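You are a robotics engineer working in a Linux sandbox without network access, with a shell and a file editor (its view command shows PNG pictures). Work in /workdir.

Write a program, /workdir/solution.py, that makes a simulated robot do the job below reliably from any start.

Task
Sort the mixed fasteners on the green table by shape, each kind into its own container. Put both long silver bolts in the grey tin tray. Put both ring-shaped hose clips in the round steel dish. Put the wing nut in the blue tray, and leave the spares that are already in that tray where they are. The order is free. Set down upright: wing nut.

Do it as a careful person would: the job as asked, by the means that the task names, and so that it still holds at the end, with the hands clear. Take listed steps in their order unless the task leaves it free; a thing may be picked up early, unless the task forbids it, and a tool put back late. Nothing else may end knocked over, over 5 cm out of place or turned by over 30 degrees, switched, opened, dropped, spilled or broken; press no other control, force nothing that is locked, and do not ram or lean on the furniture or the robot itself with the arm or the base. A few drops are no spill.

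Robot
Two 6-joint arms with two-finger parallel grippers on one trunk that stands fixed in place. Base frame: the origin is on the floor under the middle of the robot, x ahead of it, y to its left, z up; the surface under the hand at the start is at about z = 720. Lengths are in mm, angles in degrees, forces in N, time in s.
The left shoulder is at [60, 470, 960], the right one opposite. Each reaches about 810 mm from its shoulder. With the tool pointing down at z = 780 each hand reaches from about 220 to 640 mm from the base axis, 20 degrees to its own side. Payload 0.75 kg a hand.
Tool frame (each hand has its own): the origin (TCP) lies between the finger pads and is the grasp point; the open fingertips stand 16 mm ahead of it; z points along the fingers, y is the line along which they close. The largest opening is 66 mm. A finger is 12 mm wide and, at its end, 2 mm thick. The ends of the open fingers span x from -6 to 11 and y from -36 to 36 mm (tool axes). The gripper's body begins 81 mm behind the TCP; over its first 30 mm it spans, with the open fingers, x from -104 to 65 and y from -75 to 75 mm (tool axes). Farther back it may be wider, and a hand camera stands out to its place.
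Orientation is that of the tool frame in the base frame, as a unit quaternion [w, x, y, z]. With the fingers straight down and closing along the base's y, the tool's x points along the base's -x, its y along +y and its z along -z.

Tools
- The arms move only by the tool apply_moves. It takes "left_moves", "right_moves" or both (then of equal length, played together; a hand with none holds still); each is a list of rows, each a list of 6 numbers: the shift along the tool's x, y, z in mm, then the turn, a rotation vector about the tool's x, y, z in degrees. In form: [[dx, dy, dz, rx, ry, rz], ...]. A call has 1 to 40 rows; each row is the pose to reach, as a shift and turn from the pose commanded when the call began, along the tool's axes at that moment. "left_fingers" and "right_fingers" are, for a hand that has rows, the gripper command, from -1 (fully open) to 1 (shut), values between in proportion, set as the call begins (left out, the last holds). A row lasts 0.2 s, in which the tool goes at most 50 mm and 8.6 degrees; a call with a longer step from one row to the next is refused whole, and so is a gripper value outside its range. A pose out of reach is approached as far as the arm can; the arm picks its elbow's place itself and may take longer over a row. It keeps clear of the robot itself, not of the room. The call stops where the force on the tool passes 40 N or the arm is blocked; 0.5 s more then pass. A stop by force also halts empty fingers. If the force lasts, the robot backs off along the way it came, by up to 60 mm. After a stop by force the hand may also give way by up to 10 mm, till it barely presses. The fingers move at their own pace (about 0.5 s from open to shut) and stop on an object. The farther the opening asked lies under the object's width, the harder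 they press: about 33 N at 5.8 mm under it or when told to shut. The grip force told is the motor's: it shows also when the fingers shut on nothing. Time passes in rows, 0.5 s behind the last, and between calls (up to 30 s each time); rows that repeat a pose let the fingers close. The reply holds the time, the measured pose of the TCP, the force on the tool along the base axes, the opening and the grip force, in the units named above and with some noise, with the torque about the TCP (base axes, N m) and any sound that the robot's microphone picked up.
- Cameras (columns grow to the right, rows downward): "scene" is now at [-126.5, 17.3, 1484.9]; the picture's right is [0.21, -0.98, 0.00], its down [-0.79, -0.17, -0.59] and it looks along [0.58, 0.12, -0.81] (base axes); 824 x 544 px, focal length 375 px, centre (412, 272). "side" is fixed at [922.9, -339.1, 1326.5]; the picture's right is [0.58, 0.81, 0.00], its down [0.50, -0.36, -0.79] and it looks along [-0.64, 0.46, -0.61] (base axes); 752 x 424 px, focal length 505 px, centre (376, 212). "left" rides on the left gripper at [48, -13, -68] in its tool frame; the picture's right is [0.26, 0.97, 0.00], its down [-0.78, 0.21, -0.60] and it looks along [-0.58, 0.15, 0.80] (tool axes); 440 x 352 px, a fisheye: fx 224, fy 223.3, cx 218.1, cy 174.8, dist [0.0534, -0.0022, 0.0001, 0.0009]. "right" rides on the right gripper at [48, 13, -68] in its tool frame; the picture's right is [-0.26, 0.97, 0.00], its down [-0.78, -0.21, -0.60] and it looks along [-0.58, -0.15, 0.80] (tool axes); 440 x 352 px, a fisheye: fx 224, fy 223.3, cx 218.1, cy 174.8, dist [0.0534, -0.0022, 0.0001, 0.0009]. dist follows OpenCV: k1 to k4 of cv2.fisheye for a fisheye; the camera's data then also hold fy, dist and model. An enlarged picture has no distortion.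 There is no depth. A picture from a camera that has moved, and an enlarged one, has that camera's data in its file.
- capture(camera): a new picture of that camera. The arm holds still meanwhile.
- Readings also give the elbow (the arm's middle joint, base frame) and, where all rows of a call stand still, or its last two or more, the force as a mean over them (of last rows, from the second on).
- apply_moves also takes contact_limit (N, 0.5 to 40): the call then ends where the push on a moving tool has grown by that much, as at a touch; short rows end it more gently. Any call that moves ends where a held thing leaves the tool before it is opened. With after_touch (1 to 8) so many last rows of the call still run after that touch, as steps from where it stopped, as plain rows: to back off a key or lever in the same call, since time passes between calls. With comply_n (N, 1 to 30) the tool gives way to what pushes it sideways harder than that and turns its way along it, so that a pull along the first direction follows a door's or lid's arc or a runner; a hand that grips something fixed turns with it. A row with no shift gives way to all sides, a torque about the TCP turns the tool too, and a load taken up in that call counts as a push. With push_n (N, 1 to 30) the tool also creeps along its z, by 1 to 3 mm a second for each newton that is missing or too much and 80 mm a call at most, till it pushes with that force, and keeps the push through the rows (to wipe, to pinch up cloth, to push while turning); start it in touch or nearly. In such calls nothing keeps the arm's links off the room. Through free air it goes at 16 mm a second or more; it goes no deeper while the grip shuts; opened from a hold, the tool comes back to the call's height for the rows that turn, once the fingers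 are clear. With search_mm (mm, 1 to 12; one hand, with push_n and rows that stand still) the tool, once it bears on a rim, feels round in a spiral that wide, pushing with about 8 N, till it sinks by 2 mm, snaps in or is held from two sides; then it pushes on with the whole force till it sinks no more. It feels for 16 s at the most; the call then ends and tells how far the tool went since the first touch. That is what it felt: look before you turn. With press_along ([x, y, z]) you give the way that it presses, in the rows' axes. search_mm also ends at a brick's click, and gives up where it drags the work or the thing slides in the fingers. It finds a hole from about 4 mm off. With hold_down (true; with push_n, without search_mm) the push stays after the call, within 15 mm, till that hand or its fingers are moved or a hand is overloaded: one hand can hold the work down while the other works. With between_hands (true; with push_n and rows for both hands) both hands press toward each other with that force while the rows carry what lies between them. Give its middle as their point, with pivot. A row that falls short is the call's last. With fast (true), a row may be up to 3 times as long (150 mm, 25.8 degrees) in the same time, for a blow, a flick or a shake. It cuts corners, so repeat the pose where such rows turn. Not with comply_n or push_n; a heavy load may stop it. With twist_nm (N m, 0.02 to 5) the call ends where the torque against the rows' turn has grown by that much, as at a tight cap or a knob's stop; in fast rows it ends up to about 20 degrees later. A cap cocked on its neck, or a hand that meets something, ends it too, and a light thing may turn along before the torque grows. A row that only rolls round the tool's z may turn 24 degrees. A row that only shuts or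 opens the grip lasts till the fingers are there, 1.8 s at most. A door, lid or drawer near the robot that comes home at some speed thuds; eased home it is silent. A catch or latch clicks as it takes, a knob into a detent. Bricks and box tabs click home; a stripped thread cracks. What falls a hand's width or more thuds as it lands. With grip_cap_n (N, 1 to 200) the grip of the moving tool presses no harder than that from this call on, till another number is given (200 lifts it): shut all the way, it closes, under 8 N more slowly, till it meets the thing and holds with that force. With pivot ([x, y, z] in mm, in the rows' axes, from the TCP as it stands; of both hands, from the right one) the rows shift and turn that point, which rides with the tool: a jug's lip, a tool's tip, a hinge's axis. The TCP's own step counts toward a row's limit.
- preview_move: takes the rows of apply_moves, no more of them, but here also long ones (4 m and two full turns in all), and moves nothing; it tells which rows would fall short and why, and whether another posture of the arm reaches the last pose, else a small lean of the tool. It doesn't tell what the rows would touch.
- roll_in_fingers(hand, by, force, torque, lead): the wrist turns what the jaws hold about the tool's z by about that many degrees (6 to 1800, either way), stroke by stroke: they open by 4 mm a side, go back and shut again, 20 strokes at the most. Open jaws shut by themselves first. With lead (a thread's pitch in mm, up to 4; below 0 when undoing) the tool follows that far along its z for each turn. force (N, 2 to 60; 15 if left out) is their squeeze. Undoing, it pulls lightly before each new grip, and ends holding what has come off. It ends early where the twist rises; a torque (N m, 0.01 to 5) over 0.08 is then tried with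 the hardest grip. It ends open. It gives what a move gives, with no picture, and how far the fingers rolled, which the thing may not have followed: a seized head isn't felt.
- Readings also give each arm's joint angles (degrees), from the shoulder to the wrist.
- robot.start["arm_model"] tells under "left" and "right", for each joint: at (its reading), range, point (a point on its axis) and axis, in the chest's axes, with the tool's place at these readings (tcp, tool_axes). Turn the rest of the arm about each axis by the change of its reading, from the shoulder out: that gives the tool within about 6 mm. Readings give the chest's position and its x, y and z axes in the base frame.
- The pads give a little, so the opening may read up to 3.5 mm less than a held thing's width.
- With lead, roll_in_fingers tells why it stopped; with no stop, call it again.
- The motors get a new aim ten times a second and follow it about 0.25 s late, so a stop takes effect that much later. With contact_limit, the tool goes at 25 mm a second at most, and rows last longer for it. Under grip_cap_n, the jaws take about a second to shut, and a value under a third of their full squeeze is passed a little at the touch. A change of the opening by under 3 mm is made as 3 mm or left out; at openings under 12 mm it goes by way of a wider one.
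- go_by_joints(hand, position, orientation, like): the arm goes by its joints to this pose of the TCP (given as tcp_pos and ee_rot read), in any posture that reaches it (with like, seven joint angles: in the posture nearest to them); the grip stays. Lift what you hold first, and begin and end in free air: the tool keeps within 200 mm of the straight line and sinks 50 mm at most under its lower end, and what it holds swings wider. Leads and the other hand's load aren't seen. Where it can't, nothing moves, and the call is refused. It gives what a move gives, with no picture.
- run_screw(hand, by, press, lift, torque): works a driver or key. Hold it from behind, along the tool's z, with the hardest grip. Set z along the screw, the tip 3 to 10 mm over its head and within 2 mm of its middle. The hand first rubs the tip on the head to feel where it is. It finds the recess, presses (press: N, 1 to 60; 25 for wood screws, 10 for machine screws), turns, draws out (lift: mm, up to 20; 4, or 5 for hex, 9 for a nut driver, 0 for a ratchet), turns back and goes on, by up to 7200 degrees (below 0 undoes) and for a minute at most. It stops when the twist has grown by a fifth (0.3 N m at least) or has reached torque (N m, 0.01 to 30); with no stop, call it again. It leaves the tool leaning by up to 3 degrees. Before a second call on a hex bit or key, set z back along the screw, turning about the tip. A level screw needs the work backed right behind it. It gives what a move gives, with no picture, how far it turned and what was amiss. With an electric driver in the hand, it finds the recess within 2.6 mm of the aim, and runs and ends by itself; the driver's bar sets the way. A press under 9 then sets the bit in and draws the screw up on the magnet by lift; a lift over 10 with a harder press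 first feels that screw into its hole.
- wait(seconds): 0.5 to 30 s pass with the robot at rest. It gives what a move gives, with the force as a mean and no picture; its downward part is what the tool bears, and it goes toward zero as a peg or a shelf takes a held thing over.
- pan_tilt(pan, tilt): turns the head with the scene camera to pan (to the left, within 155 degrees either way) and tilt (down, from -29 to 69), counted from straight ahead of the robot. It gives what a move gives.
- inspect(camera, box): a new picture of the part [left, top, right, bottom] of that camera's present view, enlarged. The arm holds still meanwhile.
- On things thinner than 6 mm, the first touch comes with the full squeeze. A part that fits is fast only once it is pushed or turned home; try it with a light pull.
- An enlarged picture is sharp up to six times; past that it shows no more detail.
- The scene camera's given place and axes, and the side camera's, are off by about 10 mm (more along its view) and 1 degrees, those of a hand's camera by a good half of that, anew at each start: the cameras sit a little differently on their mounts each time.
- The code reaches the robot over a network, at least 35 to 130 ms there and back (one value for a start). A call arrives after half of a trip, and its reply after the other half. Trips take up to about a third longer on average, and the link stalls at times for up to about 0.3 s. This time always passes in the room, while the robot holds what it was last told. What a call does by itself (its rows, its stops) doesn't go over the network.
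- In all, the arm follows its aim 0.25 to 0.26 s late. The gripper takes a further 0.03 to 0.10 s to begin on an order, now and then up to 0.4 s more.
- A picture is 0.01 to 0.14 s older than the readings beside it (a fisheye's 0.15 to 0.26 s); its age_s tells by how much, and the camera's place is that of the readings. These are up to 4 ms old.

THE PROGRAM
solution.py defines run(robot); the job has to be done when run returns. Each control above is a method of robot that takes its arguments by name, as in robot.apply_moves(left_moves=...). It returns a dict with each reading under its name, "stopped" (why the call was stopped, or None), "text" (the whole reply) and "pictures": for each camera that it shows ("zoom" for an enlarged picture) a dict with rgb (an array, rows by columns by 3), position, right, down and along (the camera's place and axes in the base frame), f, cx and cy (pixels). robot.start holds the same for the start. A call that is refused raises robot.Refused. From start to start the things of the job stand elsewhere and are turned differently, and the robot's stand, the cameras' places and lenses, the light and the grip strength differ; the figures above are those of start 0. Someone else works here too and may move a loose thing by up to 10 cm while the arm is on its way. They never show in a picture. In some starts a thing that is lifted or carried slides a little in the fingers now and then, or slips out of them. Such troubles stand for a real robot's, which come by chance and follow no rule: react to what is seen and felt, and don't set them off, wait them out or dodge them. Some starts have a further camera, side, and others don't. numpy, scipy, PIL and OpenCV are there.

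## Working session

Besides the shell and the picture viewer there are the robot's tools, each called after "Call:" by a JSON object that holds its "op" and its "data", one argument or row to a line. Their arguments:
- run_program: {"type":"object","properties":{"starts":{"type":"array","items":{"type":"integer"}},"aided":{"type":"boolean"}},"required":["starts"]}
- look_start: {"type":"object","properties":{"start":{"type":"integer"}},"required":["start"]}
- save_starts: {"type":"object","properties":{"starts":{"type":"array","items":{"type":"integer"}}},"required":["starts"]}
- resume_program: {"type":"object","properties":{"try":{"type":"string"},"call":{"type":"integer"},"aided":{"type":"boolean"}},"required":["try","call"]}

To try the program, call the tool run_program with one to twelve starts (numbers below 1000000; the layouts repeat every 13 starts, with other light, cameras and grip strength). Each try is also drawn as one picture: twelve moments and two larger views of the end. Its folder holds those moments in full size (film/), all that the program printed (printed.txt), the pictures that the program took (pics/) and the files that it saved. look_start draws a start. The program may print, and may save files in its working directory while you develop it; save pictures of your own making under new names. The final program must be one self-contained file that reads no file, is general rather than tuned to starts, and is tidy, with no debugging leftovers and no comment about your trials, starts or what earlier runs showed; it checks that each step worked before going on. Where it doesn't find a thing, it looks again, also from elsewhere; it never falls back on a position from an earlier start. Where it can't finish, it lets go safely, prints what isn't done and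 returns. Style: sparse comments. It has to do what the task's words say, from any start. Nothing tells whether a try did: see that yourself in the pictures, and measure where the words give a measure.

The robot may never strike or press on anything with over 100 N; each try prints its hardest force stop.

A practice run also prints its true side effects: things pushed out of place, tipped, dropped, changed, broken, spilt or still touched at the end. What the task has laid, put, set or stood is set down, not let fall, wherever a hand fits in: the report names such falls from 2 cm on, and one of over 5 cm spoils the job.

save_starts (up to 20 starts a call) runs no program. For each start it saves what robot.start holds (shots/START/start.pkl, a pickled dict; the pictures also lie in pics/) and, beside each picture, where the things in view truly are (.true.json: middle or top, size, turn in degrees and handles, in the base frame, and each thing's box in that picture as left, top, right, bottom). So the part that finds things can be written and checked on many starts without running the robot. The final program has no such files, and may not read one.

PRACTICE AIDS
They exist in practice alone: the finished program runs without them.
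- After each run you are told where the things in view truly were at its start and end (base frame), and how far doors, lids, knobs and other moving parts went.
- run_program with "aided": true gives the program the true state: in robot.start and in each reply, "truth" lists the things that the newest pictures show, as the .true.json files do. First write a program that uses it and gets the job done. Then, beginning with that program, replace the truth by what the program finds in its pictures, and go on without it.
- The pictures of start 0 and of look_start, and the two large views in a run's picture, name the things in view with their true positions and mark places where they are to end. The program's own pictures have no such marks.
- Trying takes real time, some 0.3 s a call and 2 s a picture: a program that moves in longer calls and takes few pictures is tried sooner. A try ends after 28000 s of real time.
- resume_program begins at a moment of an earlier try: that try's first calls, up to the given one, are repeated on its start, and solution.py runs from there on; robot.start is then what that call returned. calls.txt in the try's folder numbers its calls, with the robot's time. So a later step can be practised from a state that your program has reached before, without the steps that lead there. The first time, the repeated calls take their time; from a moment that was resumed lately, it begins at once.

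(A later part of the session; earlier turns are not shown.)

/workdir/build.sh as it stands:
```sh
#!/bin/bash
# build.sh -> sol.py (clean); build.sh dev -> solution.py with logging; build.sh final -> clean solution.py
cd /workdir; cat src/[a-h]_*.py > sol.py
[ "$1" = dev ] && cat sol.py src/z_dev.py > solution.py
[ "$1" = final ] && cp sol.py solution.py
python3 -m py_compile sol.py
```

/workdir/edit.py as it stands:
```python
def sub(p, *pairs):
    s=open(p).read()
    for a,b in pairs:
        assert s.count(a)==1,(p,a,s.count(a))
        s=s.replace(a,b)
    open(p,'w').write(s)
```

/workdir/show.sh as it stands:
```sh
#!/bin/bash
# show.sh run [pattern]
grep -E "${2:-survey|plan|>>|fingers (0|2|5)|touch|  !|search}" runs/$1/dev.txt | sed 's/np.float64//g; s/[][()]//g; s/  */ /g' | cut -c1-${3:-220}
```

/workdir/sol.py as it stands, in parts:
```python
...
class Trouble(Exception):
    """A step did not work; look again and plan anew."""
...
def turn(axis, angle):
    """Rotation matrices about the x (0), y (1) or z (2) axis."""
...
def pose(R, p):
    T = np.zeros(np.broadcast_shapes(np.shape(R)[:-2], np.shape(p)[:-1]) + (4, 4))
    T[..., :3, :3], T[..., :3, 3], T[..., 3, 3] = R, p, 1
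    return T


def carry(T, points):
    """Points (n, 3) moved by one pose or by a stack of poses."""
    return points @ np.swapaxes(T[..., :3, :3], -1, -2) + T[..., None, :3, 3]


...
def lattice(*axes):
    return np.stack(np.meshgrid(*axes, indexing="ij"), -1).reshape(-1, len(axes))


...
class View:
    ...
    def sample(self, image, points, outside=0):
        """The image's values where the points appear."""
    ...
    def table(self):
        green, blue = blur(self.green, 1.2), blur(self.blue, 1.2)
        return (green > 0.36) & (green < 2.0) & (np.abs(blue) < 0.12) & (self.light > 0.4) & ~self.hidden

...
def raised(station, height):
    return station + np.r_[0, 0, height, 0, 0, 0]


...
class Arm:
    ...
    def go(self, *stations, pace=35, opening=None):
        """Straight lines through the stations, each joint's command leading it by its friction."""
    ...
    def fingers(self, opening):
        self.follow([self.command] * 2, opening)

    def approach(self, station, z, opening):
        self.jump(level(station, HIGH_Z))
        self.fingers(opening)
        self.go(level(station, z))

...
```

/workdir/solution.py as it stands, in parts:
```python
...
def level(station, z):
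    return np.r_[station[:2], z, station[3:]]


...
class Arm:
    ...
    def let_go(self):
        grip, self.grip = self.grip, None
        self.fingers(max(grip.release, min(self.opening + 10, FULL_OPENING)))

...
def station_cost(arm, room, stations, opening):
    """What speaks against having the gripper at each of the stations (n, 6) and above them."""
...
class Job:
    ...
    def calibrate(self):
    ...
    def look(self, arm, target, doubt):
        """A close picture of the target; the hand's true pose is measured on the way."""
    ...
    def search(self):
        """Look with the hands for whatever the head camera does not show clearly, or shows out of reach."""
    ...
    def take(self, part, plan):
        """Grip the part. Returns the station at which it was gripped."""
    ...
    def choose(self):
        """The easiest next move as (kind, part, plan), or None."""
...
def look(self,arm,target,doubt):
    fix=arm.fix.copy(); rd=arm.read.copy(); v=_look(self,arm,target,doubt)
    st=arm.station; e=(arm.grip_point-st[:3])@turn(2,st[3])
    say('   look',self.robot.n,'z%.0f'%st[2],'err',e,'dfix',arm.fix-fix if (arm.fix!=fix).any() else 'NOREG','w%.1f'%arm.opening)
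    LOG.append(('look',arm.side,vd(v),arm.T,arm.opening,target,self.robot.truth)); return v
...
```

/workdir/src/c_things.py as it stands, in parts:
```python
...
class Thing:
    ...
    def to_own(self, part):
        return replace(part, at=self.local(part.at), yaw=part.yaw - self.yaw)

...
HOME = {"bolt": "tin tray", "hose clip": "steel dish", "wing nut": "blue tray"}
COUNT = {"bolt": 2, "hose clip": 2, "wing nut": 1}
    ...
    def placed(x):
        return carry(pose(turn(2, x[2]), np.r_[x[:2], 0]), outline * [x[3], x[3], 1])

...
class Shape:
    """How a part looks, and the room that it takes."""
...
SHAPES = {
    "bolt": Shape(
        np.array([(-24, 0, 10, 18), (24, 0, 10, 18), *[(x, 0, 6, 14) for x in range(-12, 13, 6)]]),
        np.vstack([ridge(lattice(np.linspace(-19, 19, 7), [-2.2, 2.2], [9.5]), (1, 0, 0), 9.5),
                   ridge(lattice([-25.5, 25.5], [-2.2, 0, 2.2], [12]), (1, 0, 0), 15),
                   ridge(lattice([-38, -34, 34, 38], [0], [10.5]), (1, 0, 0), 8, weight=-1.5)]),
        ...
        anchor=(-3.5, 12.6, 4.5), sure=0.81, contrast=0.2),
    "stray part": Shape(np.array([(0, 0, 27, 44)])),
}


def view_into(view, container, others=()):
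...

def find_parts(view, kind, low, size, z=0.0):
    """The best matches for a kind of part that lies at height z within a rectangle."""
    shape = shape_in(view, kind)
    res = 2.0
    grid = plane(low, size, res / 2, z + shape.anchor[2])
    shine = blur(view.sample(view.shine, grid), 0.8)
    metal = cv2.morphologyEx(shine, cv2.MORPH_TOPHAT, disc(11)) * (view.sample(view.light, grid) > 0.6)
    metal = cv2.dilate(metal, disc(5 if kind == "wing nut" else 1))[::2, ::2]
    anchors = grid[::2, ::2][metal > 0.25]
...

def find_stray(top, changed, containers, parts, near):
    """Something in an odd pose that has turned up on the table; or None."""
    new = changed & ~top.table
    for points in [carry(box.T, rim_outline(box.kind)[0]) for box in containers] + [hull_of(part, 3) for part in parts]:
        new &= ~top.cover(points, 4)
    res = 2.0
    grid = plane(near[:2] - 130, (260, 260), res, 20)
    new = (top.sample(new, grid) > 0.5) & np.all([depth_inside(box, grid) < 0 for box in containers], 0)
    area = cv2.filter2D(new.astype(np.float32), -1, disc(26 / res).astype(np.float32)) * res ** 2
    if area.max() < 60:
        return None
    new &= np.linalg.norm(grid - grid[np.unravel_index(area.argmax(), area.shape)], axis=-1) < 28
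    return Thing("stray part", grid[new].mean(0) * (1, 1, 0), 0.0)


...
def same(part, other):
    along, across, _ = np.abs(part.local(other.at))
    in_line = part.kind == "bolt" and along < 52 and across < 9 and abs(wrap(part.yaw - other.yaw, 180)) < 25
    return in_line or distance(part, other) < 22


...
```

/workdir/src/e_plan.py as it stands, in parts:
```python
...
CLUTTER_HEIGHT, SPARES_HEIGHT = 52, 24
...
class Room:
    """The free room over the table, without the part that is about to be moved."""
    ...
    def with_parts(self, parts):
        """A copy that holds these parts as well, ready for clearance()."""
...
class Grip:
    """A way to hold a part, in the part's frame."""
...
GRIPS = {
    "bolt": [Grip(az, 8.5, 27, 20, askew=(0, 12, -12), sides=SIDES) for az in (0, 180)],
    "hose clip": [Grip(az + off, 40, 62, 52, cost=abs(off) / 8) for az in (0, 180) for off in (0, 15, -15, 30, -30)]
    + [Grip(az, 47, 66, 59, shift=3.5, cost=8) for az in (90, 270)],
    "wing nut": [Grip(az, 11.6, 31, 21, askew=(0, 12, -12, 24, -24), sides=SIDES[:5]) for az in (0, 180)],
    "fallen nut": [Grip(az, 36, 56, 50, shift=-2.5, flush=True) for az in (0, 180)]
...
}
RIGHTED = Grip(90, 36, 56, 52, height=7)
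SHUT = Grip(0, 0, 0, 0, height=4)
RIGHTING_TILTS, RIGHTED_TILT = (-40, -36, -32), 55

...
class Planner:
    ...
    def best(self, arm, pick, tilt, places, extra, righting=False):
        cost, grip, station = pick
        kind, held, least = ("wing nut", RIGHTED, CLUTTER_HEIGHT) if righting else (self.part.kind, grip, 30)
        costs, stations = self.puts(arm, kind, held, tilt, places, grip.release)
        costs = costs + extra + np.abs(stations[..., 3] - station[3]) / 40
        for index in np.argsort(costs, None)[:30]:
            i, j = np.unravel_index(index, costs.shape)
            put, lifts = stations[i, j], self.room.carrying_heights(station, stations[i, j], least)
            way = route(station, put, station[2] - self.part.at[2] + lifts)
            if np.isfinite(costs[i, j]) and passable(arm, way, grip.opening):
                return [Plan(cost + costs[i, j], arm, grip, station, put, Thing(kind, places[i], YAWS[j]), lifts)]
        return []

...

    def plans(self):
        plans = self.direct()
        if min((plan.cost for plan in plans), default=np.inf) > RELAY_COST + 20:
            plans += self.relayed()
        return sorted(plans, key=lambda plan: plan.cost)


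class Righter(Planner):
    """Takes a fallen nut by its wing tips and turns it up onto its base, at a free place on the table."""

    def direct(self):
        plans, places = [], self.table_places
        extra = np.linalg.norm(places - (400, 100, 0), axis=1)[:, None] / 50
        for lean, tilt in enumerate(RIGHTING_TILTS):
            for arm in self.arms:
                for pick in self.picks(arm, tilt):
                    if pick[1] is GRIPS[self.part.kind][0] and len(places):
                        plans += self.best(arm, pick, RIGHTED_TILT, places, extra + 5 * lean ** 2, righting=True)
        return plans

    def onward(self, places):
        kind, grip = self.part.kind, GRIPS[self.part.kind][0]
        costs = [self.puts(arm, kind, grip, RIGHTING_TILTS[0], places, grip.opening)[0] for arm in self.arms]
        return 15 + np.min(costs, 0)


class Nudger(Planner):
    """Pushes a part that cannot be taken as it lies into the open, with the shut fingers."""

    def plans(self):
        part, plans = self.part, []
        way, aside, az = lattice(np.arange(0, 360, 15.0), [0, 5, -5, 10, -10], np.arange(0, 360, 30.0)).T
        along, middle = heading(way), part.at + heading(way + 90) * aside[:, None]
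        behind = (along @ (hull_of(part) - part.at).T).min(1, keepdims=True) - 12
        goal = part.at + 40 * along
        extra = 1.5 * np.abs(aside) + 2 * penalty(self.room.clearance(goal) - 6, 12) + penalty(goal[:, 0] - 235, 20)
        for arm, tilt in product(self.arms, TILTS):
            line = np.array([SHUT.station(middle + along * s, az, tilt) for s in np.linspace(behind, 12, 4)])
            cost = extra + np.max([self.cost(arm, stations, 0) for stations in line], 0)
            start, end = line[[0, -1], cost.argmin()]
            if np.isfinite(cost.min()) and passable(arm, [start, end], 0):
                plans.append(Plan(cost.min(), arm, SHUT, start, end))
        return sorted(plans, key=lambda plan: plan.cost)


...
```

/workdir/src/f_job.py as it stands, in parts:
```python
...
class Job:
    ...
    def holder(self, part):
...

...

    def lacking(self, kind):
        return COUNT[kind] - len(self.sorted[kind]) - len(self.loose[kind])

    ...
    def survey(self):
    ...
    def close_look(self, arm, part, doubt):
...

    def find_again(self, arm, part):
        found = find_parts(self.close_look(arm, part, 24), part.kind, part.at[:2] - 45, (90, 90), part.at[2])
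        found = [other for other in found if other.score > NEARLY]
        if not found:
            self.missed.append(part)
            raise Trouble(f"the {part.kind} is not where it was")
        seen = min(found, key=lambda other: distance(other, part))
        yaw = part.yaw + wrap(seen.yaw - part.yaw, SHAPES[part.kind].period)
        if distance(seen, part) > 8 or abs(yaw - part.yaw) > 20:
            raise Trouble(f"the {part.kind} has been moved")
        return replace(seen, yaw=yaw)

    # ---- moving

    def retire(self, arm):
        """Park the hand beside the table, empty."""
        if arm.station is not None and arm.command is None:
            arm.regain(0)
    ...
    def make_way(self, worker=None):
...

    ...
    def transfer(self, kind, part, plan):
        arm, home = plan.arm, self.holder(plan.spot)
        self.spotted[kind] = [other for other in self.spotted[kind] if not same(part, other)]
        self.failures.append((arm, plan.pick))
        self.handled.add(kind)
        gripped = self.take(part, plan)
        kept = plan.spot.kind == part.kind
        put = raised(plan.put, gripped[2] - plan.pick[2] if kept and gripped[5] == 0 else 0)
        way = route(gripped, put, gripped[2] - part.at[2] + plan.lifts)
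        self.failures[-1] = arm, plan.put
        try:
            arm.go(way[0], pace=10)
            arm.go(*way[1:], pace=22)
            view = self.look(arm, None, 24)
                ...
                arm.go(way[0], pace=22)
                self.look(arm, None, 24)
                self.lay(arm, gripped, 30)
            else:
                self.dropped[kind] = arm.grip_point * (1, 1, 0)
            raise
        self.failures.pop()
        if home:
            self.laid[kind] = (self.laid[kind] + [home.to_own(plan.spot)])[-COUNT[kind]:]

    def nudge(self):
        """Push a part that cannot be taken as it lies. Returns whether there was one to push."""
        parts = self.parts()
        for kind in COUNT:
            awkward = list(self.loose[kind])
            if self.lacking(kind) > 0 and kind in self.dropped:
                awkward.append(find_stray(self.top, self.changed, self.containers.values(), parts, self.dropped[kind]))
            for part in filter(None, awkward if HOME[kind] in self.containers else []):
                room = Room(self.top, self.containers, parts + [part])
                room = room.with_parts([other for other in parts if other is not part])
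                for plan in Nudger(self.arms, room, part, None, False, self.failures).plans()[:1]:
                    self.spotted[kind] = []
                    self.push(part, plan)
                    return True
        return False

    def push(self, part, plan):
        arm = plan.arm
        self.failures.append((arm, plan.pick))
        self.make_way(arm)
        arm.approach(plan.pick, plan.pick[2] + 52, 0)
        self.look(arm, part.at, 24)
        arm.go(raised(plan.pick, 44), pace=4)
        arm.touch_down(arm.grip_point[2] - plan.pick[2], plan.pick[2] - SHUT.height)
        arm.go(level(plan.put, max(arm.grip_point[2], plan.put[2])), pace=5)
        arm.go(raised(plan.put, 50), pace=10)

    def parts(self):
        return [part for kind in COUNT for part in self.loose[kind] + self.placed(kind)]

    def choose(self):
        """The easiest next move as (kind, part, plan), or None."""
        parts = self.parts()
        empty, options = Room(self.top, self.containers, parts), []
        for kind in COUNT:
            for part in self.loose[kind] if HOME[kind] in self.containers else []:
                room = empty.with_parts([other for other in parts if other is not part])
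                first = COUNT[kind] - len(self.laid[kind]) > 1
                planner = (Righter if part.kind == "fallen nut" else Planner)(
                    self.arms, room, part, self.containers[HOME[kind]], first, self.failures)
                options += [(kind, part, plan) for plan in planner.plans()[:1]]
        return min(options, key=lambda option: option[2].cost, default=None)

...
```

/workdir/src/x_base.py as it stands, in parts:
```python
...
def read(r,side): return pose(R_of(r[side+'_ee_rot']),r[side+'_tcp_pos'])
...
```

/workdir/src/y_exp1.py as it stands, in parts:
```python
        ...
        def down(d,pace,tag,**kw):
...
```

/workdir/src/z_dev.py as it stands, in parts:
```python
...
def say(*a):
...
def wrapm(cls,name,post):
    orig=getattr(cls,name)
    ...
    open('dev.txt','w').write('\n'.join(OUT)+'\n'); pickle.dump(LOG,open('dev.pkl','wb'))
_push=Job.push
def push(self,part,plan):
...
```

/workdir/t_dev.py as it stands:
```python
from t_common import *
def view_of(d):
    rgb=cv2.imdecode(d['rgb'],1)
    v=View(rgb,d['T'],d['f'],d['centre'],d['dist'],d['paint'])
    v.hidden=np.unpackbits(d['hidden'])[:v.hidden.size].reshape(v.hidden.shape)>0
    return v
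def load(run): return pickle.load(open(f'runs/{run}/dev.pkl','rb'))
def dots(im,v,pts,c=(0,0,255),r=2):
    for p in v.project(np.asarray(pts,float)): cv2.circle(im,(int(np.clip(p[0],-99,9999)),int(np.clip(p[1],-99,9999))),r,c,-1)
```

View /workdir/v/a.png

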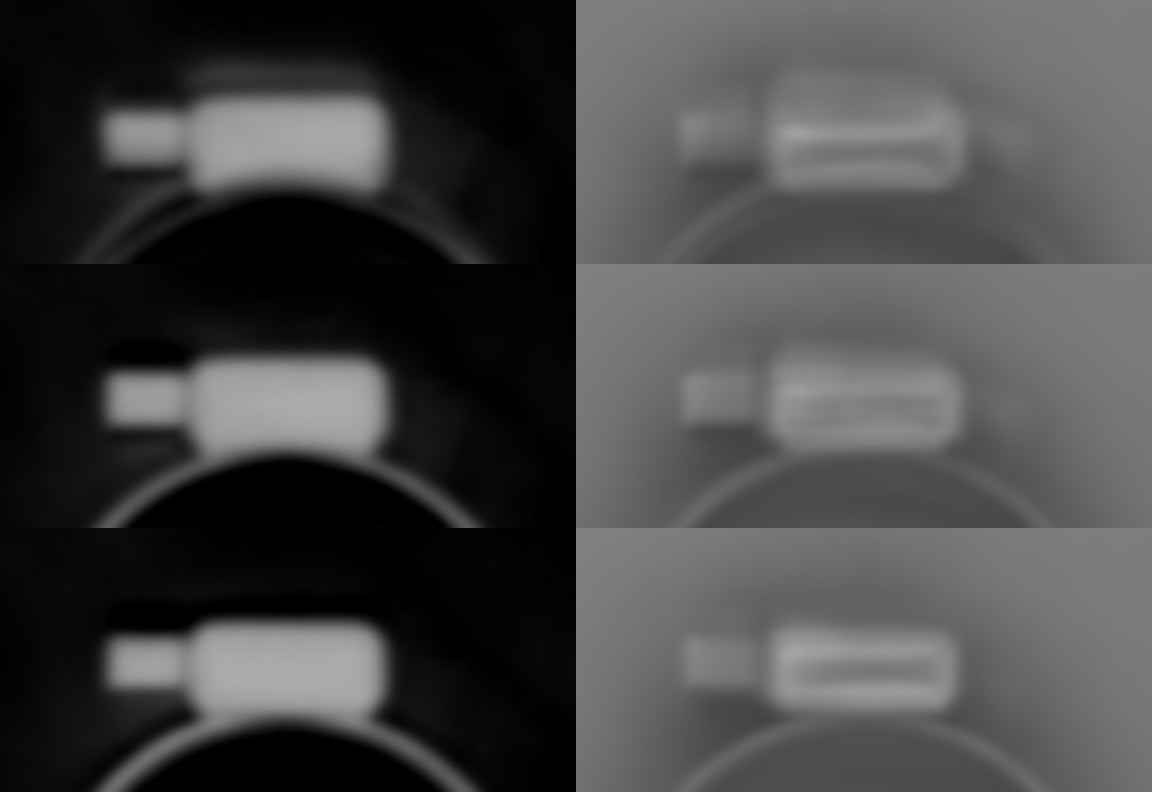

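```bash
cd /workdir && cat > t_upturn.py <<'E'
from t_dev import *
R=pickle.load(open('clips.pkl','rb'))
def evidence(view, clip, z,lo,hi,sh):
    points = lattice(np.arange(21, 30, 0.75), np.arange(-19.5, 20, 0.75), [z])
    x, y = points[:, 0] - 24.5, points[:, 1]
    metal = (np.abs(x) < 3.7) & (np.abs(y) < 8) | (np.abs(x) < 2.3) & (np.abs(y - 12) < 3.2)
    poses = pose(turn(2, clip.yaw + np.arange(-21, 22, 1.5)), clip.at + lattice(sh, sh, [0])[:, None])
    green = np.clip(view.green, lo, hi)
    fits = [(view.sample(green, carry(poses, points * (1, side, 1))) @ np.where(metal, -1, 1)).max() for side in (1, -1)]
    return (fits[0] - fits[1])/len(points)/(hi-lo)
for z in (11,12):
  for lo,hi in ((0,0.8),(0.2,0.8),(0,0.5),(0.2,0.6)):
   for sh in ([0],[-1,0,1]):
    E=np.array([evidence(view_of(r[2]),Thing(**r[3]),z,lo,hi,sh)*(1 if r[5]<20 else -1) for r in R])
    print(z,lo,hi,len(sh),(E<0).sum(),(np.sort(E)[:6]*100).round(1),(100*np.median(E)).round(1),[round(float(e*100),1) for e,r in zip(E,R) if r[5]>20])
E
python3 t_upturn.py
```

```text
11 0 0.8 1 2 [-3.  -1.9  1.6  1.7  2.5  2.9] 8.7 [10.3, 4.5, 8.2]
11 0 0.8 3 2 [-3.1 -2.8  0.7  1.1  2.   2.5] 8.5 [9.5, 4.7, 7.6]
11 0.2 0.8 1 3 [-6.6 -5.9 -1.   0.9  1.   1.8] 9.6 [10.9, 3.9, 8.5]
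11 0.2 0.8 3 3 [-7.7 -7.2 -2.4  0.3  0.8  0.8] 9.2 [10.1, 3.9, 8.1]
11 0 0.5 1 0 [2.1 2.3 2.8 2.9 3.5 4.1] 8.1 [9.7, 4.9, 7.8]
11 0 0.5 3 0 [1.1 2.1 2.2 2.8 2.9 3.1] 7.9 [8.6, 5.3, 7.6]
11 0.2 0.6 1 3 [-2.8 -1.9 -0.6  0.5  0.6  2.3] 9.7 [10.7, 4.2, 7.9]
11 0.2 0.6 3 4 [-4.5 -4.4 -1.1 -0.5  1.   2.2] 9.3 [9.9, 4.4, 8.2]
12 0 0.8 1 2 [-4.1 -2.7  0.8  0.9  2.   2.3] 8.6 [9.7, 4.0, 8.1]
12 0 0.8 3 2 [-3.2 -3.   0.4  0.9  2.2  2.4] 8.3 [9.1, 4.7, 7.7]
12 0.2 0.8 1 4 [-7.6 -6.4 -1.5 -0.3  0.7  1.4] 9.7 [10.6, 3.5, 8.5]
12 0.2 0.8 3 4 [-7.7 -7.5 -2.6 -0.1  0.5  1.3] 9.1 [10.1, 4.3, 8.3]
12 0 0.5 1 0 [1.2 1.3 1.9 2.1 2.7 2.7] 7.8 [9.1, 4.1, 7.4]
12 0 0.5 3 0 [1.8 2.2 2.5 2.6 2.6 2.7] 7.5 [8.3, 4.9, 7.0]
12 0.2 0.6 1 3 [-4.2 -2.5 -0.6  0.3  0.6  2. ] 9.2 [10.2, 3.6, 7.9]
12 0.2 0.6 3 4 [-4.7 -4.1 -1.  -0.9  0.5  2.7] 9.1 [9.6, 4.4, 7.5]
```

```bash
cd /workdir && cat > /tmp/e5.py <<'E'
import sys; sys.path.insert(0,'/workdir')
from edit import sub
sub('src/c_things.py',
('''    "stray part": Shape(np.array([(0, 0, 27, 44)])),
}
''','''    "stray part": Shape(np.array([(0, 0, 27, 44)])),
}
SHAPES["upturned clip"] = SHAPES["hose clip"]
'''),
('''def find_parts(''','''def upturned(view, clip):
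    """Whether the head of the clip's screw points clockwise, as it does when the clip lies upside down."""
    points = lattice(np.arange(21, 30, 0.75), np.arange(-19.5, 20, 0.75), [11])
    x, y = np.abs(points[:, 0] - 24.5), points[:, 1]
    metal = (x < 3.7) & (np.abs(y) < 8) | (x < 2.3) & (np.abs(y - 12) < 3.2)
    poses, green = pose(turn(2, clip.yaw + np.arange(-21, 22, 1.5)), clip.at), np.clip(view.green, 0, 0.45)
    fits = [view.sample(green, carry(poses, points * (1, side, 1))) @ (1 - 2 * metal) for side in (1, -1)]
    return fits[1].max() > fits[0].max()


def find_parts('''),
('''def find_stray(top, changed, containers, parts, near):
    """Something in an odd pose that has turned up on the table; or None."""''',
'''def find_strays(top, changed, containers, parts, near):
    """Whatever has turned up on the table in an odd pose; one thing at most."""'''),
('''    if area.max() < 60:
        return None
''','''    if area.max() < 60:
        return []
'''),
('''    return Thing("stray part", grid[new].mean(0) * (1, 1, 0), 0.0)''','''    return [Thing("stray part", grid[new].mean(0) * (1, 1, 0), 0.0)]'''))
sub('src/e_plan.py',
('''RIGHTED = Grip(90, 36, 56, 52, height=7)
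SHUT = Grip(0, 0, 0, 0, height=4)
''','''GRIPS["upturned clip"] = GRIPS["hose clip"]
SHUT = Grip(0, 0, 0, 0, height=4)
# the grips from which a quarter turn works, what it makes of the part, and how that is then held
RIGHTING = {"fallen nut": ((0,), "wing nut", Grip(90, 36, 56, 52, height=7)),
            "upturned clip": ((0, 180), "stray part", Grip(0, 40, 62, 52, height=17))}
'''),
('''        kind, held, least = ("wing nut", RIGHTED, CLUTTER_HEIGHT) if righting else (self.part.kind, grip, 30)
''','''        kind, held = RIGHTING[self.part.kind][1:] if righting else (self.part.kind, grip)
        least = CLUTTER_HEIGHT if righting else 30
'''),
('''    """Takes a fallen nut by its wing tips and turns it up onto its base, at a free place on the table."""''',
'''    """Stands a fallen nut on its base, or an upturned clip on its edge, at a free place on the table."""'''),
('''pick[1] is GRIPS[self.part.kind][0] and''','''pick[1].az in RIGHTING[self.part.kind][0] and'''),
('''    def plans(self):
        part, plans = self.part, []
        way, aside, az = lattice(np.arange(0, 360, 15.0), [0''','''    def pushes(self, ways):
        part, plans = self.part, []
        way, aside, az = lattice(ways, [0'''),
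('''    """Pushes a part that cannot be taken as it lies into the open, with the shut fingers."""''',
'''    """Pushes a part over, or into the open, with the shut fingers."""'''))
s=open('src/f_job.py').read()
a=s.index('    def nudge(self):'); b=s.index('        self.failures.append((arm, plan.pick))\n        self.make_way(arm)\n        arm.approach(plan.pick, plan.pick[2] + 52')
s=s[:a]+'''    def nudge(self):
        """Push a part that cannot be taken as it lies. Returns whether there was one to push."""
        return any(self.push(kind, part, np.arange(0, 360, 15.0)) for kind in COUNT if HOME[kind] in self.containers
                   for part in self.loose[kind] + self.strays(kind))

    def push(self, kind, part, ways):
        """Push the part along one of the headings. Returns whether there was room for that."""
        others = [other for other in self.parts() if other is not part]
        room = Room(self.top, self.containers, others + [part]).with_parts(others)
        plans = Nudger(self.arms, room, part, None, False, self.failures).pushes(ways)
        if not plans:
            return False
        plan, arm = plans[0], plans[0].arm
        self.spotted[kind] = [other for other in self.spotted[kind] if not same(part, other)]
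'''+s[b:]
open('src/f_job.py','w').write(s)
sub('src/f_job.py',
('''        arm.go(raised(plan.put, 50), pace=10)

    def parts(self):
        return [part for kind in COUNT for part in self.loose[kind] + self.placed(kind)]
''','''        arm.go(raised(plan.put, 50), pace=10)
        return True
'''),
('''    def lacking(self, kind):''','''    def parts(self):
        return [part for kind in COUNT for part in self.loose[kind] + self.placed(kind)]

    def strays(self, kind):
        if self.lacking(kind) <= 0 or kind not in self.dropped:
            return []
        return find_strays(self.top, self.changed, self.containers.values(), self.parts(), self.dropped[kind])

    def lacking(self, kind):'''),
('''        found = find_parts(self.close_look(arm, part, 24), part.kind, part.at[:2] - 45, (90, 90), part.at[2])
''','''        view = self.close_look(arm, part, 24)
        found = find_parts(view, part.kind, part.at[:2] - 45, (90, 90), part.at[2])
'''),
('''            raise Trouble(f"the {part.kind} has been moved")
        return replace(seen, yaw=yaw)
''','''            raise Trouble(f"the {part.kind} has been moved")
        suspect = part.kind == "hose clip" and part.kind in self.dropped and self.alarms.count(part.kind) < 4
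        if suspect and not self.holder(part) and upturned(view, seen):
            self.alarms.append(part.kind)
            self.spotted[part.kind].append(replace(seen, kind="upturned clip", score=1.0))
            raise Trouble("the hose clip lies upside down")
        return replace(seen, yaw=yaw)
'''),
('''            self.laid[kind] = (self.laid[kind] + [home.to_own(plan.spot)])[-COUNT[kind]:]
''','''            self.laid[kind] = (self.laid[kind] + [home.to_own(plan.spot)])[-COUNT[kind]:]
        elif plan.spot.kind == "stray part":  # a push backward completes the half turn
            self.dropped[kind] = plan.spot.at
            self.survey()
            for stray in self.strays(kind):
                self.push(kind, stray, [put[3] + 180])
'''),
('''Righter if part.kind == "fallen nut" else''','''Righter if part.kind in RIGHTING else'''))
s=open('src/z_dev.py').read()
s=s[:s.index('_push=Job.push')]+'''wrapm(Nudger,'pushes',lambda s,r,w:say(' push',s.part.kind,s.part.at,[(p.arm.side,round(p.cost),p.pick.round(),p.put.round()) for p in r[:1]]))
'''
open('src/z_dev.py','w').write(s)
E
python3 /tmp/e5.py; ./build.sh; python3 - <<'E'
from t_dev import *
R=pickle.load(open('clips.pkl','rb'))
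print([(r[0],r[5]) for r in R if upturned(view_of(r[2]),Thing(**r[3]))])
E
grep -n "loose" src/f_job.py | head -40
```

```text
[('030_start127', 175), ('030_start128', 166), ('032_start139', 175)]
19:        self.loose = {kind: [] for kind in COUNT}  # still to be moved
90:        return [part for kind in COUNT for part in self.loose[kind] + self.placed(kind)]
98:        return COUNT[kind] - len(self.sorted[kind]) - len(self.loose[kind])
117:            most = COUNT[kind] - len(self.loose[kind])
126:    def note_loose(self, view, kind, low, size):
129:            self.loose[kind] = []
140:        self.loose[kind] = distinct(self.loose[kind] + sure)[:COUNT[kind] - len(self.sorted[kind])]
147:        others = [other for key in COUNT if key != kind for other in self.loose[key] if other.score > part.score]
158:        self.sorted, self.loose = {kind: [] for kind in COUNT}, dict(self.spotted)
161:            self.hints[kind] = self.note_loose(self.top, kind, FIELD_LOW, FIELD_SIZE)
170:                targets += [part.at for part in self.loose[kind]]
171:                self.missed += self.loose[kind]
172:                self.loose[kind], self.spotted[kind] = [], []
197:                known = list(self.loose[kind])
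198:                doubtful = self.note_loose(view, kind, target[:2] - 85, (170, 170))
201:                self.spotted[kind] = [part for part in self.loose[kind] if part not in known]
346:                   for part in self.loose[kind] + self.strays(kind))
372:            for part in self.loose[kind] if HOME[kind] in self.containers else []:
```

```bash
cd /workdir && cat > src/y_exp4.py <<'E'

COUNT.pop('bolt'); COUNT.pop('wing nut')
_up=upturned; CALLS=[]
def upturned(view,clip):
    r=_up(view,clip); CALLS.append(r); say('   upturned',r)
    return r or len(CALLS)==1
_work=Job.work
def work(self):
    self.dropped['hose clip']=np.array([400.,0,0]); _work(self)
Job.work=work
_sv=Job.survey
def survey(self):
    _sv(self); say('   truth',[(np.round(t['centre']),t.get('yaw'),t.get('tilt')) for t in self.robot.truth or [] if t['name']=='hose clip'])
Job.survey=survey
E
./build.sh dev; cat src/y_exp4.py >> solution.py
```

```text
(no output)
```

Call:
{"op": "run_program", "data": {
  "starts": [141,142,143,144],
  "aided": true
}}

```text
start 141: the program ran to its end; ended at 325 s after 281 calls; force stops 0; side effects: none; picture: runs/033_start141/film.png
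truly, at the start (base frame, mm): bolt middle [271.0, -87.0, 729.0], turned -179.0 degrees; tin scrap tray middle [433.0, -146.0, 731.0], turned 40.0 degrees; bolt middle [454.0, 44.0, 729.0], turned 15.0 degrees; hose clip middle [293.0, 91.0, 726.0], turned 153.0 degrees; steel parts dish middle [448.0, 303.0, 741.0], turned -171.0 degrees; hose clip middle [428.0, 100.0, 726.0], turned 96.0 degrees; wing nut middle [395.0, 191.0, 730.0], turned -29.0 degrees; blue spares tray middle [662.0, 150.0, 731.0], turned 176.0 degrees; spark plug middle [582.0, -68.0, 728.0], turned 160.0 degrees; clear glass fuse middle [565.0, -190.0, 723.0], turned 110.0 degrees; black test probe middle [625.0, 385.0, 725.0], turned -180.0 degrees; blown glass fuse middle [595.0, -150.0, 723.0], turned 55.0 degrees; multimeter dial middle [618.0, 485.0, 751.0], turned to -0.0 degrees (shut -48.0, open 48.0); copper wire reel middle [653.0, -47.0, 744.0], turned 100.0 degrees; pink multimeter middle [615.0, 485.0, 738.0], turned 90.0 degrees; yellow spare coil middle [663.0, 122.0, 733.0], turned 170.0 degrees
truly, at the end (base frame, mm): bolt middle [271.0, -87.0, 729.0], turned -179.0 degrees; tin scrap tray middle [433.0, -146.0, 731.0], turned 40.0 degrees; bolt middle [454.0, 44.0, 729.0], turned 15.0 degrees; hose clip middle [473.0, 306.0, 740.0], turned -135.0 degrees; steel parts dish middle [448.0, 303.0, 741.0], turned -171.0 degrees; hose clip middle [417.0, 309.0, 740.0], turned -131.0 degrees; wing nut middle [395.0, 191.0, 730.0], turned -29.0 degrees; blue spares tray middle [662.0, 150.0, 731.0], turned 176.0 degrees; multimeter dial middle [618.0, 485.0, 751.0], turned to -0.0 degrees (shut -48.0, open 48.0); pink multimeter middle [615.0, 485.0, 738.0], turned 90.0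 degrees; pliers middle [582.0, -318.0, 728.0], turned 102.0 degrees
truly, parts that move: multimeter dial turns from -48 (shut) to 48 (open) degrees: -0 at the start, -0 to -0 on the way, -0 at the end
the hose clip lies upside down
the hose clip lies upside down
All parts are in their containers.

start 142: the program ran to its end; ended at 328 s after 282 calls; force stops 0; side effects: none; picture: runs/033_start142/film.png
truly, at the start (base frame, mm): bolt middle [322.0, -114.0, 729.0], turned -87.0 degrees; tin scrap tray middle [426.0, -183.0, 731.0], turned 101.0 degrees; bolt middle [400.0, -81.0, 729.0], turned -172.0 degrees; hose clip middle [293.0, 122.0, 726.0], turned -32.0 degrees; steel parts dish middle [382.0, 288.0, 741.0], turned -133.0 degrees; hose clip middle [376.0, 120.0, 726.0], turned 180.0 degrees; wing nut middle [420.0, 143.0, 730.0], turned -90.0 degrees; blue spares tray middle [651.0, 121.0, 731.0], turned 9.0 degrees; blue spare coil middle [591.0, 140.0, 733.0], turned 17.0 degrees; spare fibre washer middle [602.0, 80.0, 722.0], turned 15.0 degrees; yellow spare coil middle [644.0, 150.0, 733.0], turned 4.0 degrees; spare fibre washer middle [647.0, 89.0, 722.0], turned 2.0 degrees; black test probe middle [625.0, 385.0, 725.0], turned -180.0 degrees; spark plug middle [582.0, -68.0, 728.0], turned 160.0 degrees; copper wire reel middle [653.0, -47.0, 744.0], turned 100.0 degrees; multimeter dial middle [618.0, 485.0, 751.0], turned to -0.0 degrees (shut -48.0, open 48.0)
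truly, at the end (base frame, mm): bolt middle [322.0, -114.0, 729.0], turned -87.0 degrees; tin scrap tray middle [426.0, -183.0, 731.0], turned 101.0 degrees; bolt middle [400.0, -81.0, 729.0], turned -172.0 degrees; hose clip middle [361.0, 291.0, 740.0], turned 16.0 degrees; steel parts dish middle [382.0, 288.0, 741.0], turned -133.0 degrees; hose clip middle [411.0, 272.0, 740.0], turned 67.0 degrees; wing nut middle [420.0, 143.0, 730.0], turned -90.0 degrees; blue spares tray middle [651.0, 121.0, 731.0], turned 9.0 degrees; multimeter dial middle [618.0, 485.0, 751.0], turned to -0.0 degrees (shut -48.0, open 48.0); pliers middle [582.0, -318.0, 728.0], turned 102.0 degrees; pink multimeter middle [615.0, 485.0, 738.0], turned 90.0 degrees; black test probe middle [625.0, 385.0, 725.0], turned -180.0 degrees
truly, parts that move: multimeter dial turns from -48 (shut) to 48 (open) degrees: -0 at the start, -0 to -0 on the way, -0 at the end
the hose clip lies upside down
the hose clip lies upside down
All parts are in their containers.

start 143: the program ran to its end; ended at 183 s after 157 calls; force stops 0; side effects: none; picture: runs/033_start143/film.png
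truly, at the start (base frame, mm): bolt middle [330.0, 65.0, 729.0], turned -72.0 degrees; tin scrap tray middle [449.0, -108.0, 731.0], turned -15.0 degrees; bolt middle [470.0, 35.0, 729.0], turned 180.0 degrees; hose clip middle [304.0, 246.0, 726.0], turned -118.0 degrees; steel parts dish middle [433.0, 237.0, 741.0], turned 89.0 degrees; hose clip middle [460.0, 100.0, 726.0], turned 65.0 degrees; wing nut middle [265.0, 62.0, 730.0], turned -146.0 degrees; blue spares tray middle [624.0, 133.0, 731.0], turned -114.0 degrees; spark plug middle [582.0, -68.0, 728.0], turned 160.0 degrees; spare fibre washer middle [589.0, 261.0, 720.0], turned -106.0 degrees; clear glass fuse middle [565.0, -190.0, 723.0], turned 110.0 degrees; blown glass fuse middle [595.0, -150.0, 723.0], turned 55.0 degrees; spare fibre washer middle [599.0, 153.0, 722.0], turned -121.0 degrees; copper wire reel middle [653.0, -47.0, 744.0], turned 100.0 degrees; insulating tape middle [645.0, -165.0, 729.0], turned 90.0 degrees; yellow spare coil middle [647.0, 116.0, 733.0], turned -122.0 degrees
truly, at the end (base frame, mm): bolt middle [330.0, 65.0, 729.0], turned -72.0 degrees; tin scrap tray middle [449.0, -108.0, 731.0], turned -15.0 degrees; bolt middle [470.0, 35.0, 729.0], turned 180.0 degrees; hose clip middle [455.0, 243.0, 740.0], turned -120.0 degrees; steel parts dish middle [433.0, 237.0, 741.0], turned 89.0 degrees; hose clip middle [408.0, 215.0, 740.0], turned 65.0 degrees; wing nut middle [265.0, 62.0, 730.0], turned -146.0 degrees; blue spares tray middle [624.0, 133.0, 731.0], turned -114.0 degrees; pliers middle [582.0, -318.0, 728.0], turned 102.0 degrees; multimeter dial middle [618.0, 485.0, 751.0], turned to -0.0 degrees (shut -48.0, open 48.0); pink multimeter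 middle [615.0, 485.0, 738.0], turned 90.0 degrees; spare fibre washer middle [589.0, 261.0, 720.0], turned -106.0 degrees
truly, parts that move: multimeter dial turns from -48 (shut) to 48 (open) degrees: -0 at the start, -0 to -0 on the way, -0 at the end
the hose clip lies upside down
All parts are in their containers.

start 144: the program ran to its end; ended at 290 s after 249 calls; force stops 0; side effects: none; picture: runs/033_start144/film.png
truly, at the start (base frame, mm): bolt middle [359.0, -246.0, 729.0], turned -166.0 degrees; tin scrap tray middle [463.0, -186.0, 731.0], turned -86.0 degrees; bolt middle [367.0, -151.0, 729.0], turned -76.0 degrees; hose clip middle [277.0, -7.0, 726.0], turned -46.0 degrees; steel parts dish middle [346.0, 198.0, 741.0], turned 170.0 degrees; hose clip middle [354.0, 40.0, 726.0], turned -84.0 degrees; wing nut middle [406.0, -30.0, 730.0], turned -117.0 degrees; blue spares tray middle [605.0, 27.0, 731.0], turned -86.0 degrees; spare fibre washer middle [569.0, 80.0, 722.0], turned -81.0 degrees; spare fibre washer middle [574.0, 34.0, 722.0], turned -93.0 degrees; yellow spare coil middle [630.0, 36.0, 733.0], turned -91.0 degrees; spark plug middle [582.0, -167.0, 728.0], turned 160.0 degrees; clear glass fuse middle [565.0, -290.0, 723.0], turned 110.0 degrees; black test probe middle [625.0, 285.0, 725.0], turned -180.0 degrees; blue spare coil middle [629.0, -4.0, 733.0], turned -48.0 degrees; blown glass fuse middle [595.0, -250.0, 723.0], turned 55.0 degrees
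truly, at the end (base frame, mm): bolt middle [359.0, -246.0, 729.0], turned -166.0 degrees; tin scrap tray middle [463.0, -186.0, 731.0], turned -86.0 degrees; bolt middle [367.0, -151.0, 729.0], turned -76.0 degrees; hose clip middle [327.0, 199.0, 740.0], turned 16.0 degrees; steel parts dish middle [346.0, 198.0, 741.0], turned 170.0 degrees; hose clip middle [382.0, 192.0, 740.0], turned -87.0 degrees; wing nut middle [406.0, -30.0, 730.0], turned -117.0 degrees; blue spares tray middle [605.0, 27.0, 731.0], turned -86.0 degrees; multimeter dial middle [618.0, 385.0, 751.0], turned to -0.0 degrees (shut -48.0, open 48.0); pliers middle [582.0, -417.0, 728.0], turned 102.0 degrees; pink multimeter middle [615.0, 385.0, 738.0], turned 90.0 degrees; clear glass fuse middle [565.0, -290.0, 723.0], turned 110.0 degrees; top left parts cabinet drawer middle [574.0, 761.0, 968.0], slid to 0.0 (shut 0.0, open 125.0); red test probe middle [625.0, 490.0, 725.0], turned -180.0 degrees; second left parts cabinet drawer middle [574.0, 761.0, 895.0], slid to 0.0 (shut 0.0, open 125.0)
truly, parts that move: multimeter dial turns from -48 (shut) to 48 (open) degrees: -0 at the start, -0 to -0 on the way, -0 at the end; top left parts cabinet drawer slides from 0 (shut) to 125 (open) mm: 0 at the start, 0 to 0 on the way, 0 at the end; second left parts cabinet drawer slides from 0 (shut) to 125 (open) mm: 0 at the start, 0 to 0 on the way, 0 at the end
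the hose clip lies upside down
the hose clip lies upside down
All parts are in their containers.
```

```bash
cd /workdir && for s in 141 142 143 144; do echo "== $s"; ./show.sh 033_start$s "plan|push|truth|>>|search|upturned (T|F)|touch" 130; done
```

```text
== 141
 truth 293., 91., 726., 153.0, 0, 428., 100., 726., 96.0, 0
 plan hose clip left 8 442. 98. 7. -26. 0. 0. 446. 318. 21. -20. 0. 0. lift 54. 43.9
 upturned False
>> the hose clip lies upside down; looking again
 truth 293., 91., 726., 153.0, 0, 428., 100., 726., 96.0, 0
 plan hose clip left 9 310. 85. 7. -96. 0. 0. 494. 304. 21. -25. 0. 0. lift 54. 47.9
 upturned False
 touch -0.4 dz0.2 from 4.5 3.0 1.5 0.4 -0.4 -0.4 0.0 -0.0 0.2 xy 4.2 -1.8
 truth 473., 306., 740., -135.0, 0, 428., 100., 726., 96.0, 0
 plan upturned clip left 47 443. 99. 9. -172. -40. 0. 450. -20. 24. -0. 55. 0. lift 56. 52.
 touch 5.9 dz6.5 from 6.3 6.3 6.0 5.9 5.9 6.1 6.2 6.3 6.5 xy 1.2 -2.4
 truth 473., 306., 740., -135.0, 0, 436., -23., 744., -90.0, 92
 push stray part 462.4 -25. 0. 'right', 5, 501., -25., 10., 60., 18., 0., 450., -25., 10., 60., 18., 0.
 touch inf dz1.8 from 48.7 45.5 43.7 41.3 39.8 36.6 35.5 33.5 31.0 28.4 25.7 23.6 22.4 20.0 17.4 16.5 13.6 12.1 9.4 7.0 5.4 4.3 1.
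 truth 473., 306., 740., -135.0, 0, 402., -23., 725., -90.0, 175
 plan hose clip left 41 416. -24. 8. -160. -10. 0. 437. 296. 22. -10. -10. 0. lift 54. 54.
 upturned True
>> the hose clip lies upside down; looking again
 truth 473., 306., 740., -135.0, 0, 402., -23., 725., -90.0, 175
 plan upturned clip right 42 418. -23. 9. 175. -40. 0. 330. 120. 24. 110. 55. 0. lift 52. 52.
 touch 4.0 dz4.6 from 7.2 4.7 4.2 4.3 4.2 4.0 4.1 4.1 4.2 4.4 4.4 4.3 4.4 4.6 xy 1.5 1.3
 truth 473., 306., 740., -135.0, 0, 310., 129., 744., -159.0, 92
 push stray part 334.7 128.3 0. 'left', 1, 322., 165., 9., -60., 0., 0., 339., 117., 9., -60., 0., 0.
 touch inf dz3.8 from 46.9 45.2 43.3 41.0 38.8 37.7 35.5 33.4 31.0 28.7 26.9 25.1 22.1 20.0 18.0 16.0 14.0 12.2 9.9 7.7 5.7 3.8 xy
 truth 473., 306., 740., -135.0, 0, 323., 75., 726., -170.0, 0
 plan hose clip left 25 343. 69. 7. -70. 0. 0. 437. 305. 21. -25. 0. 0. lift 54. 54.
 upturned False
 touch -0.2 dz0.3 from 7.0 5.0 2.3 1.4 -0.1 -0.2 -0.1 0.0 0.2 0.3 xy 2.9 -0.2
 truth 473., 306., 740., -135.0, 0, 417., 309., 740., -131.0, 0
 searched in 'hose', 494., 302., 0.43, 'hose', 438., 303., 0.42
>> All parts are in their containers.
== 142
 truth 293., 122., 726., -32.0, 0, 376., 120., 726., 180.0, 0
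 plan hose clip left 9 381. 123. 7. -62. 0. 0. 415. 294. 21. -20. 0. 0. lift 54. 53.4
 upturned False
>> the hose clip lies upside down; looking again
 truth 293., 122., 726., -32.0, 0, 376., 120., 726., 180.0, 0
 plan hose clip left 11 301. 134. 7. -100. 0. 0. 363. 306. 21. -55. 0. 0. lift 54. 54.
 upturned False
 touch -0.4 dz0.2 from 5.1 4.6 2.7 0.8 -0.3 -0.4 -0.3 -0.2 -0.2 0.2 xy 2.7 -2.4
 truth 361., 291., 740., 16.0, 0, 376., 120., 726., 180.0, 0
 plan upturned clip left 64 381. 124. 9. -80. -32. 0. 490. 20. 24. -100. 55. 0. lift 52. 52.
 touch 5.9 dz6.6 from 7.3 6.3 6.1 6.0 5.9 6.2 6.2 6.3 6.2 6.3 6.6 xy 3. -1.3
 truth 361., 291., 740., 16.0, 0, 491., 8., 744., 171.0, 92
 push stray part 509.2 15.5 0. 'left', 8, 502., -23., 11., -60., 29., 0., 511., 27., 11., -60., 29., 0.
 touch 10.2 dz11.0 from 45.2 41.4 39.3 38.2 36.8 34.8 31.3 29.5 27.9 25.9 23.6 20.9 20.6 18.1 14.8 13.1 11.1 9.6 9.7 9.7 10.2 10.2
 truth 361., 291., 740., 16.0, 0, 497., 49., 725., 173.0, 175
 plan hose clip left 21 502. 61. 8. -71. 10. 0. 415. 295. 22. -20. 10. 0. lift 54. 54.
 upturned True
>> the hose clip lies upside down; looking again
 truth 361., 291., 740., 16.0, 0, 497., 49., 725., 173.0, 175
 plan upturned clip left 46 503. 62. 9. 79. -40. 0. 510. 80. 24. 20. 55. 0. lift 52. 52.
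 touch 3.9 dz4.5 from 5.8 4.2 4.1 4.1 3.9 4.2 4.3 4.3 4.4 4.5 xy 0.6 -0.9
 truth 361., 291., 740., 16.0, 0, 512., 72., 744., 107.0, 92
 push stray part 521.1 81.6 0. 'left', 11, 557., 95., 10., -30., 18., 0., 510., 77., 10., -30., 18., 0.
 touch inf dz6.8 from 45.9 44.3 43.8 42.2 39.9 37.9 35.2 34.0 33.8 32.1 26.3 26.2 24.4 24.2 22.3 19.1 13.9 13.4 12.2 9.0 6.8 xy -1
 truth 361., 291., 740., 16.0, 0, 476., 61., 726., 108.0, 0
 plan hose clip left 15 476. 67. 7. 22. 0. 0. 409. 282. 21. -20. 0. 0. lift 54. 54.
 upturned False
 touch -0.7 dz0.2 from 7.3 4.7 1.6 0.4 -0.6 -0.7 -0.5 -0.3 -0.3 0.2 xy 0.9 0.2
 truth 361., 291., 740., 16.0, 0, 411., 272., 740., 67.0, 0
 searched in 'hose', 411., 279., 0.43, 'hose', 363., 300., 0.4
>> All parts are in their containers.
== 143
 truth 304., 246., 726., -118.0, 0, 460., 100., 726., 65.0, 0
 plan hose clip left 7 468. 108. 7. -36. 0. 0. 429. 264. 21. -25. 0. 0. lift 54. 40.5
 upturned False
>> the hose clip lies upside down; looking again
 truth 304., 246., 726., -118.0, 0, 460., 100., 726., 65.0, 0
 plan hose clip left 7 319. 248. 7. -27. 0. 0. 469. 249. 21. -30. 0. 0. lift 54. 36.9
 upturned False
 touch -0.6 dz0.1 from 7.9 5.1 3.3 1.7 0.6 -0.5 -0.6 -0.5 -0.5 -0.4 -0.2 0.1 xy 0.3 -0.7
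 truth 455., 243., 740., -120.0, 0, 460., 100., 726., 65.0, 0
 plan upturned clip left 85 469. 108. 7. 7. 0. 0. 330. 160. 7. -50. 0. 0. lift 54. 30.
 touch -0.2 dz0.4 from 6.3 3.5 1.0 0.0 -0.2 0.1 0.1 0.2 0.3 0.1 0.3 0.4 xy 0.7 -0.4
 truth 455., 243., 740., -120.0, 0, 321., 150., 726., 13.0, 0
 plan hose clip left 42 332. 159. 8. -66. -10. 0. 417. 223. 22. -5. -10. 0. lift 54. 54.
 upturned False
 touch 2.1 dz2.7 from 5.3 4.5 2.4 2.1 2.1 2.1 2.2 2.3 2.6 2.6 2.7 xy -0.1 -1. 
 truth 455., 243., 740., -120.0, 0, 408., 215., 740., 65.0, 0
 searched in 'hose', 412., 222., 0.44, 'hose', 468., 246., 0.4
>> All parts are in their containers.
== 144
 truth 277., -7., 726., -46.0, 0, 354., 40., 726., -84.0, 0
 plan hose clip left 10 353. 38. 7. -6. 0. 0. 345. 171. 21. -45. 0. 0. lift 54. 54.
 upturned False
>> the hose clip lies upside down; looking again
 truth 277., -7., 726., -46.0, 0, 354., 40., 726., -84.0, 0
 plan hose clip left 11 275. -8. 7. -113. 0. 0. 314. 206. 21. -55. 0. 0. lift 54. 49.3
 upturned False
 touch 0.3 dz0.9 from 5.9 3.6 1.7 0.3 0.3 0.6 0.9 xy 2.4 -2.5
 truth 327., 199., 740., 16.0, 0, 354., 40., 726., -84.0, 0
 plan upturned clip left 55 353. 38. 9. -178. -36. 0. 470. 20. 24. -100. 55. 0. lift 52. 52.
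 touch -6.3 dz-5.7 from 8.0 5.8 1.5 -0.9 -5.0 -6.3 -6.3 -5.7 xy -0.9 1.6
 truth 327., 199., 740., 16.0, 0, 476., 17., 745., -11.0, 88
 push stray part 482.7 16.6 0. 'left', 9, 476., -21., 11., -60., 24., 0., 485., 28., 11., -60., 24., 0.
 touch inf dz5.3 from 44.3 43.8 41.3 41.2 38.8 36.4 33.4 29.8 27.4 24.9 21.4 20.8 19.6 16.8 16.9 14.1 12.7 9.8 5.7 4.9 5.3 xy -1. 
 truth 327., 199., 740., 16.0, 0, 476., 50., 725., -7.0, 175
 plan hose clip left 20 469. 45. 8. -82. 10. 0. 366. 178. 22. -45. 10. 0. lift 54. 54.
 upturned True
>> the hose clip lies upside down; looking again
 truth 327., 199., 740., 16.0, 0, 476., 50., 725., -7.0, 175
 plan upturned clip left 48 470. 46. 9. 82. -40. 0. 470. 60. 24. 20. 55. 0. lift 52. 52.
 touch -4.1 dz-2.6 from 5.7 4.5 1.7 1.1 -2.5 -4.1 -4.0 -4.1 -4.0 -4.0 -4.0 -4.0 -4.0 -4.0 -3.9 -3.9 -3.8 -2.6 xy 1.6 -3.2
 truth 327., 199., 740., 16.0, 0, 464., 49., 726., -78.0, 0
 truth 327., 199., 740., 16.0, 0, 464., 49., 726., -78.0, 0
 plan hose clip left 20 462. 49. 8. 3. 10. 0. 373. 193. 22. -5. 10. 0. lift 54. 54.
 upturned False
 touch 0.2 dz1.1 from 5.4 3.5 1.6 0.3 0.2 1.1 xy 3.1 -3.5
 truth 327., 199., 740., 16.0, 0, 382., 192., 740., -87.0, 0
 searched in 'hose', 378., 188., 0.47, 'hose', 312., 197., 0.46
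>> All parts are in their containers.
```

```bash
cd /workdir && cat > src/y_exp5.py <<'E'

COUNT.pop('bolt'); COUNT.pop('hose clip')
_work=Job.work
def work(self):
    self.calibrate(); self.survey()
    try:
        if not self.loose['wing nut']: self.search()
        kind,part,plan=self.choose(); arm=plan.arm
        g=self.take(part,plan)
        self.handled.add('wing nut'); self.spotted['wing nut']=[]
        arm.go(level(g,75)); arm.go(level(plan.put,75)); self.look(arm,None,24)
        p=plan.put; room=Room(self.top,self.containers,[part]).with_parts([])
        S=np.array([np.r_[p[:2],40,p[3]+d,t,sd] for sd in (60,-60,54,-54,48,-48) for t in (0,15,30) for d in range(-120,121,30)])
        c=station_cost(arm,room,S,30)-abs(S[:,5])*3
        spot=S[c.argmin()]; say('spot',spot,c.min())
        arm.go(level(spot,75),spot); arm.let_go(); arm.go(raised(spot,50)); self.dropped['wing nut']=p[:3]*(1,1,0)
    except Trouble as t: say('exp',t)
    self.failures=[]
    _work(self)
Job.work=work
_sv=Job.survey
def survey(self):
    _sv(self); say('   truth',[(t['centre'],t.get('yaw'),t.get('tilt')) for t in self.robot.truth or [] if t['name']=='wing nut'])
Job.survey=survey
E
./build.sh dev; cat src/y_exp5.py >> solution.py
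```

```text
(no output)
```

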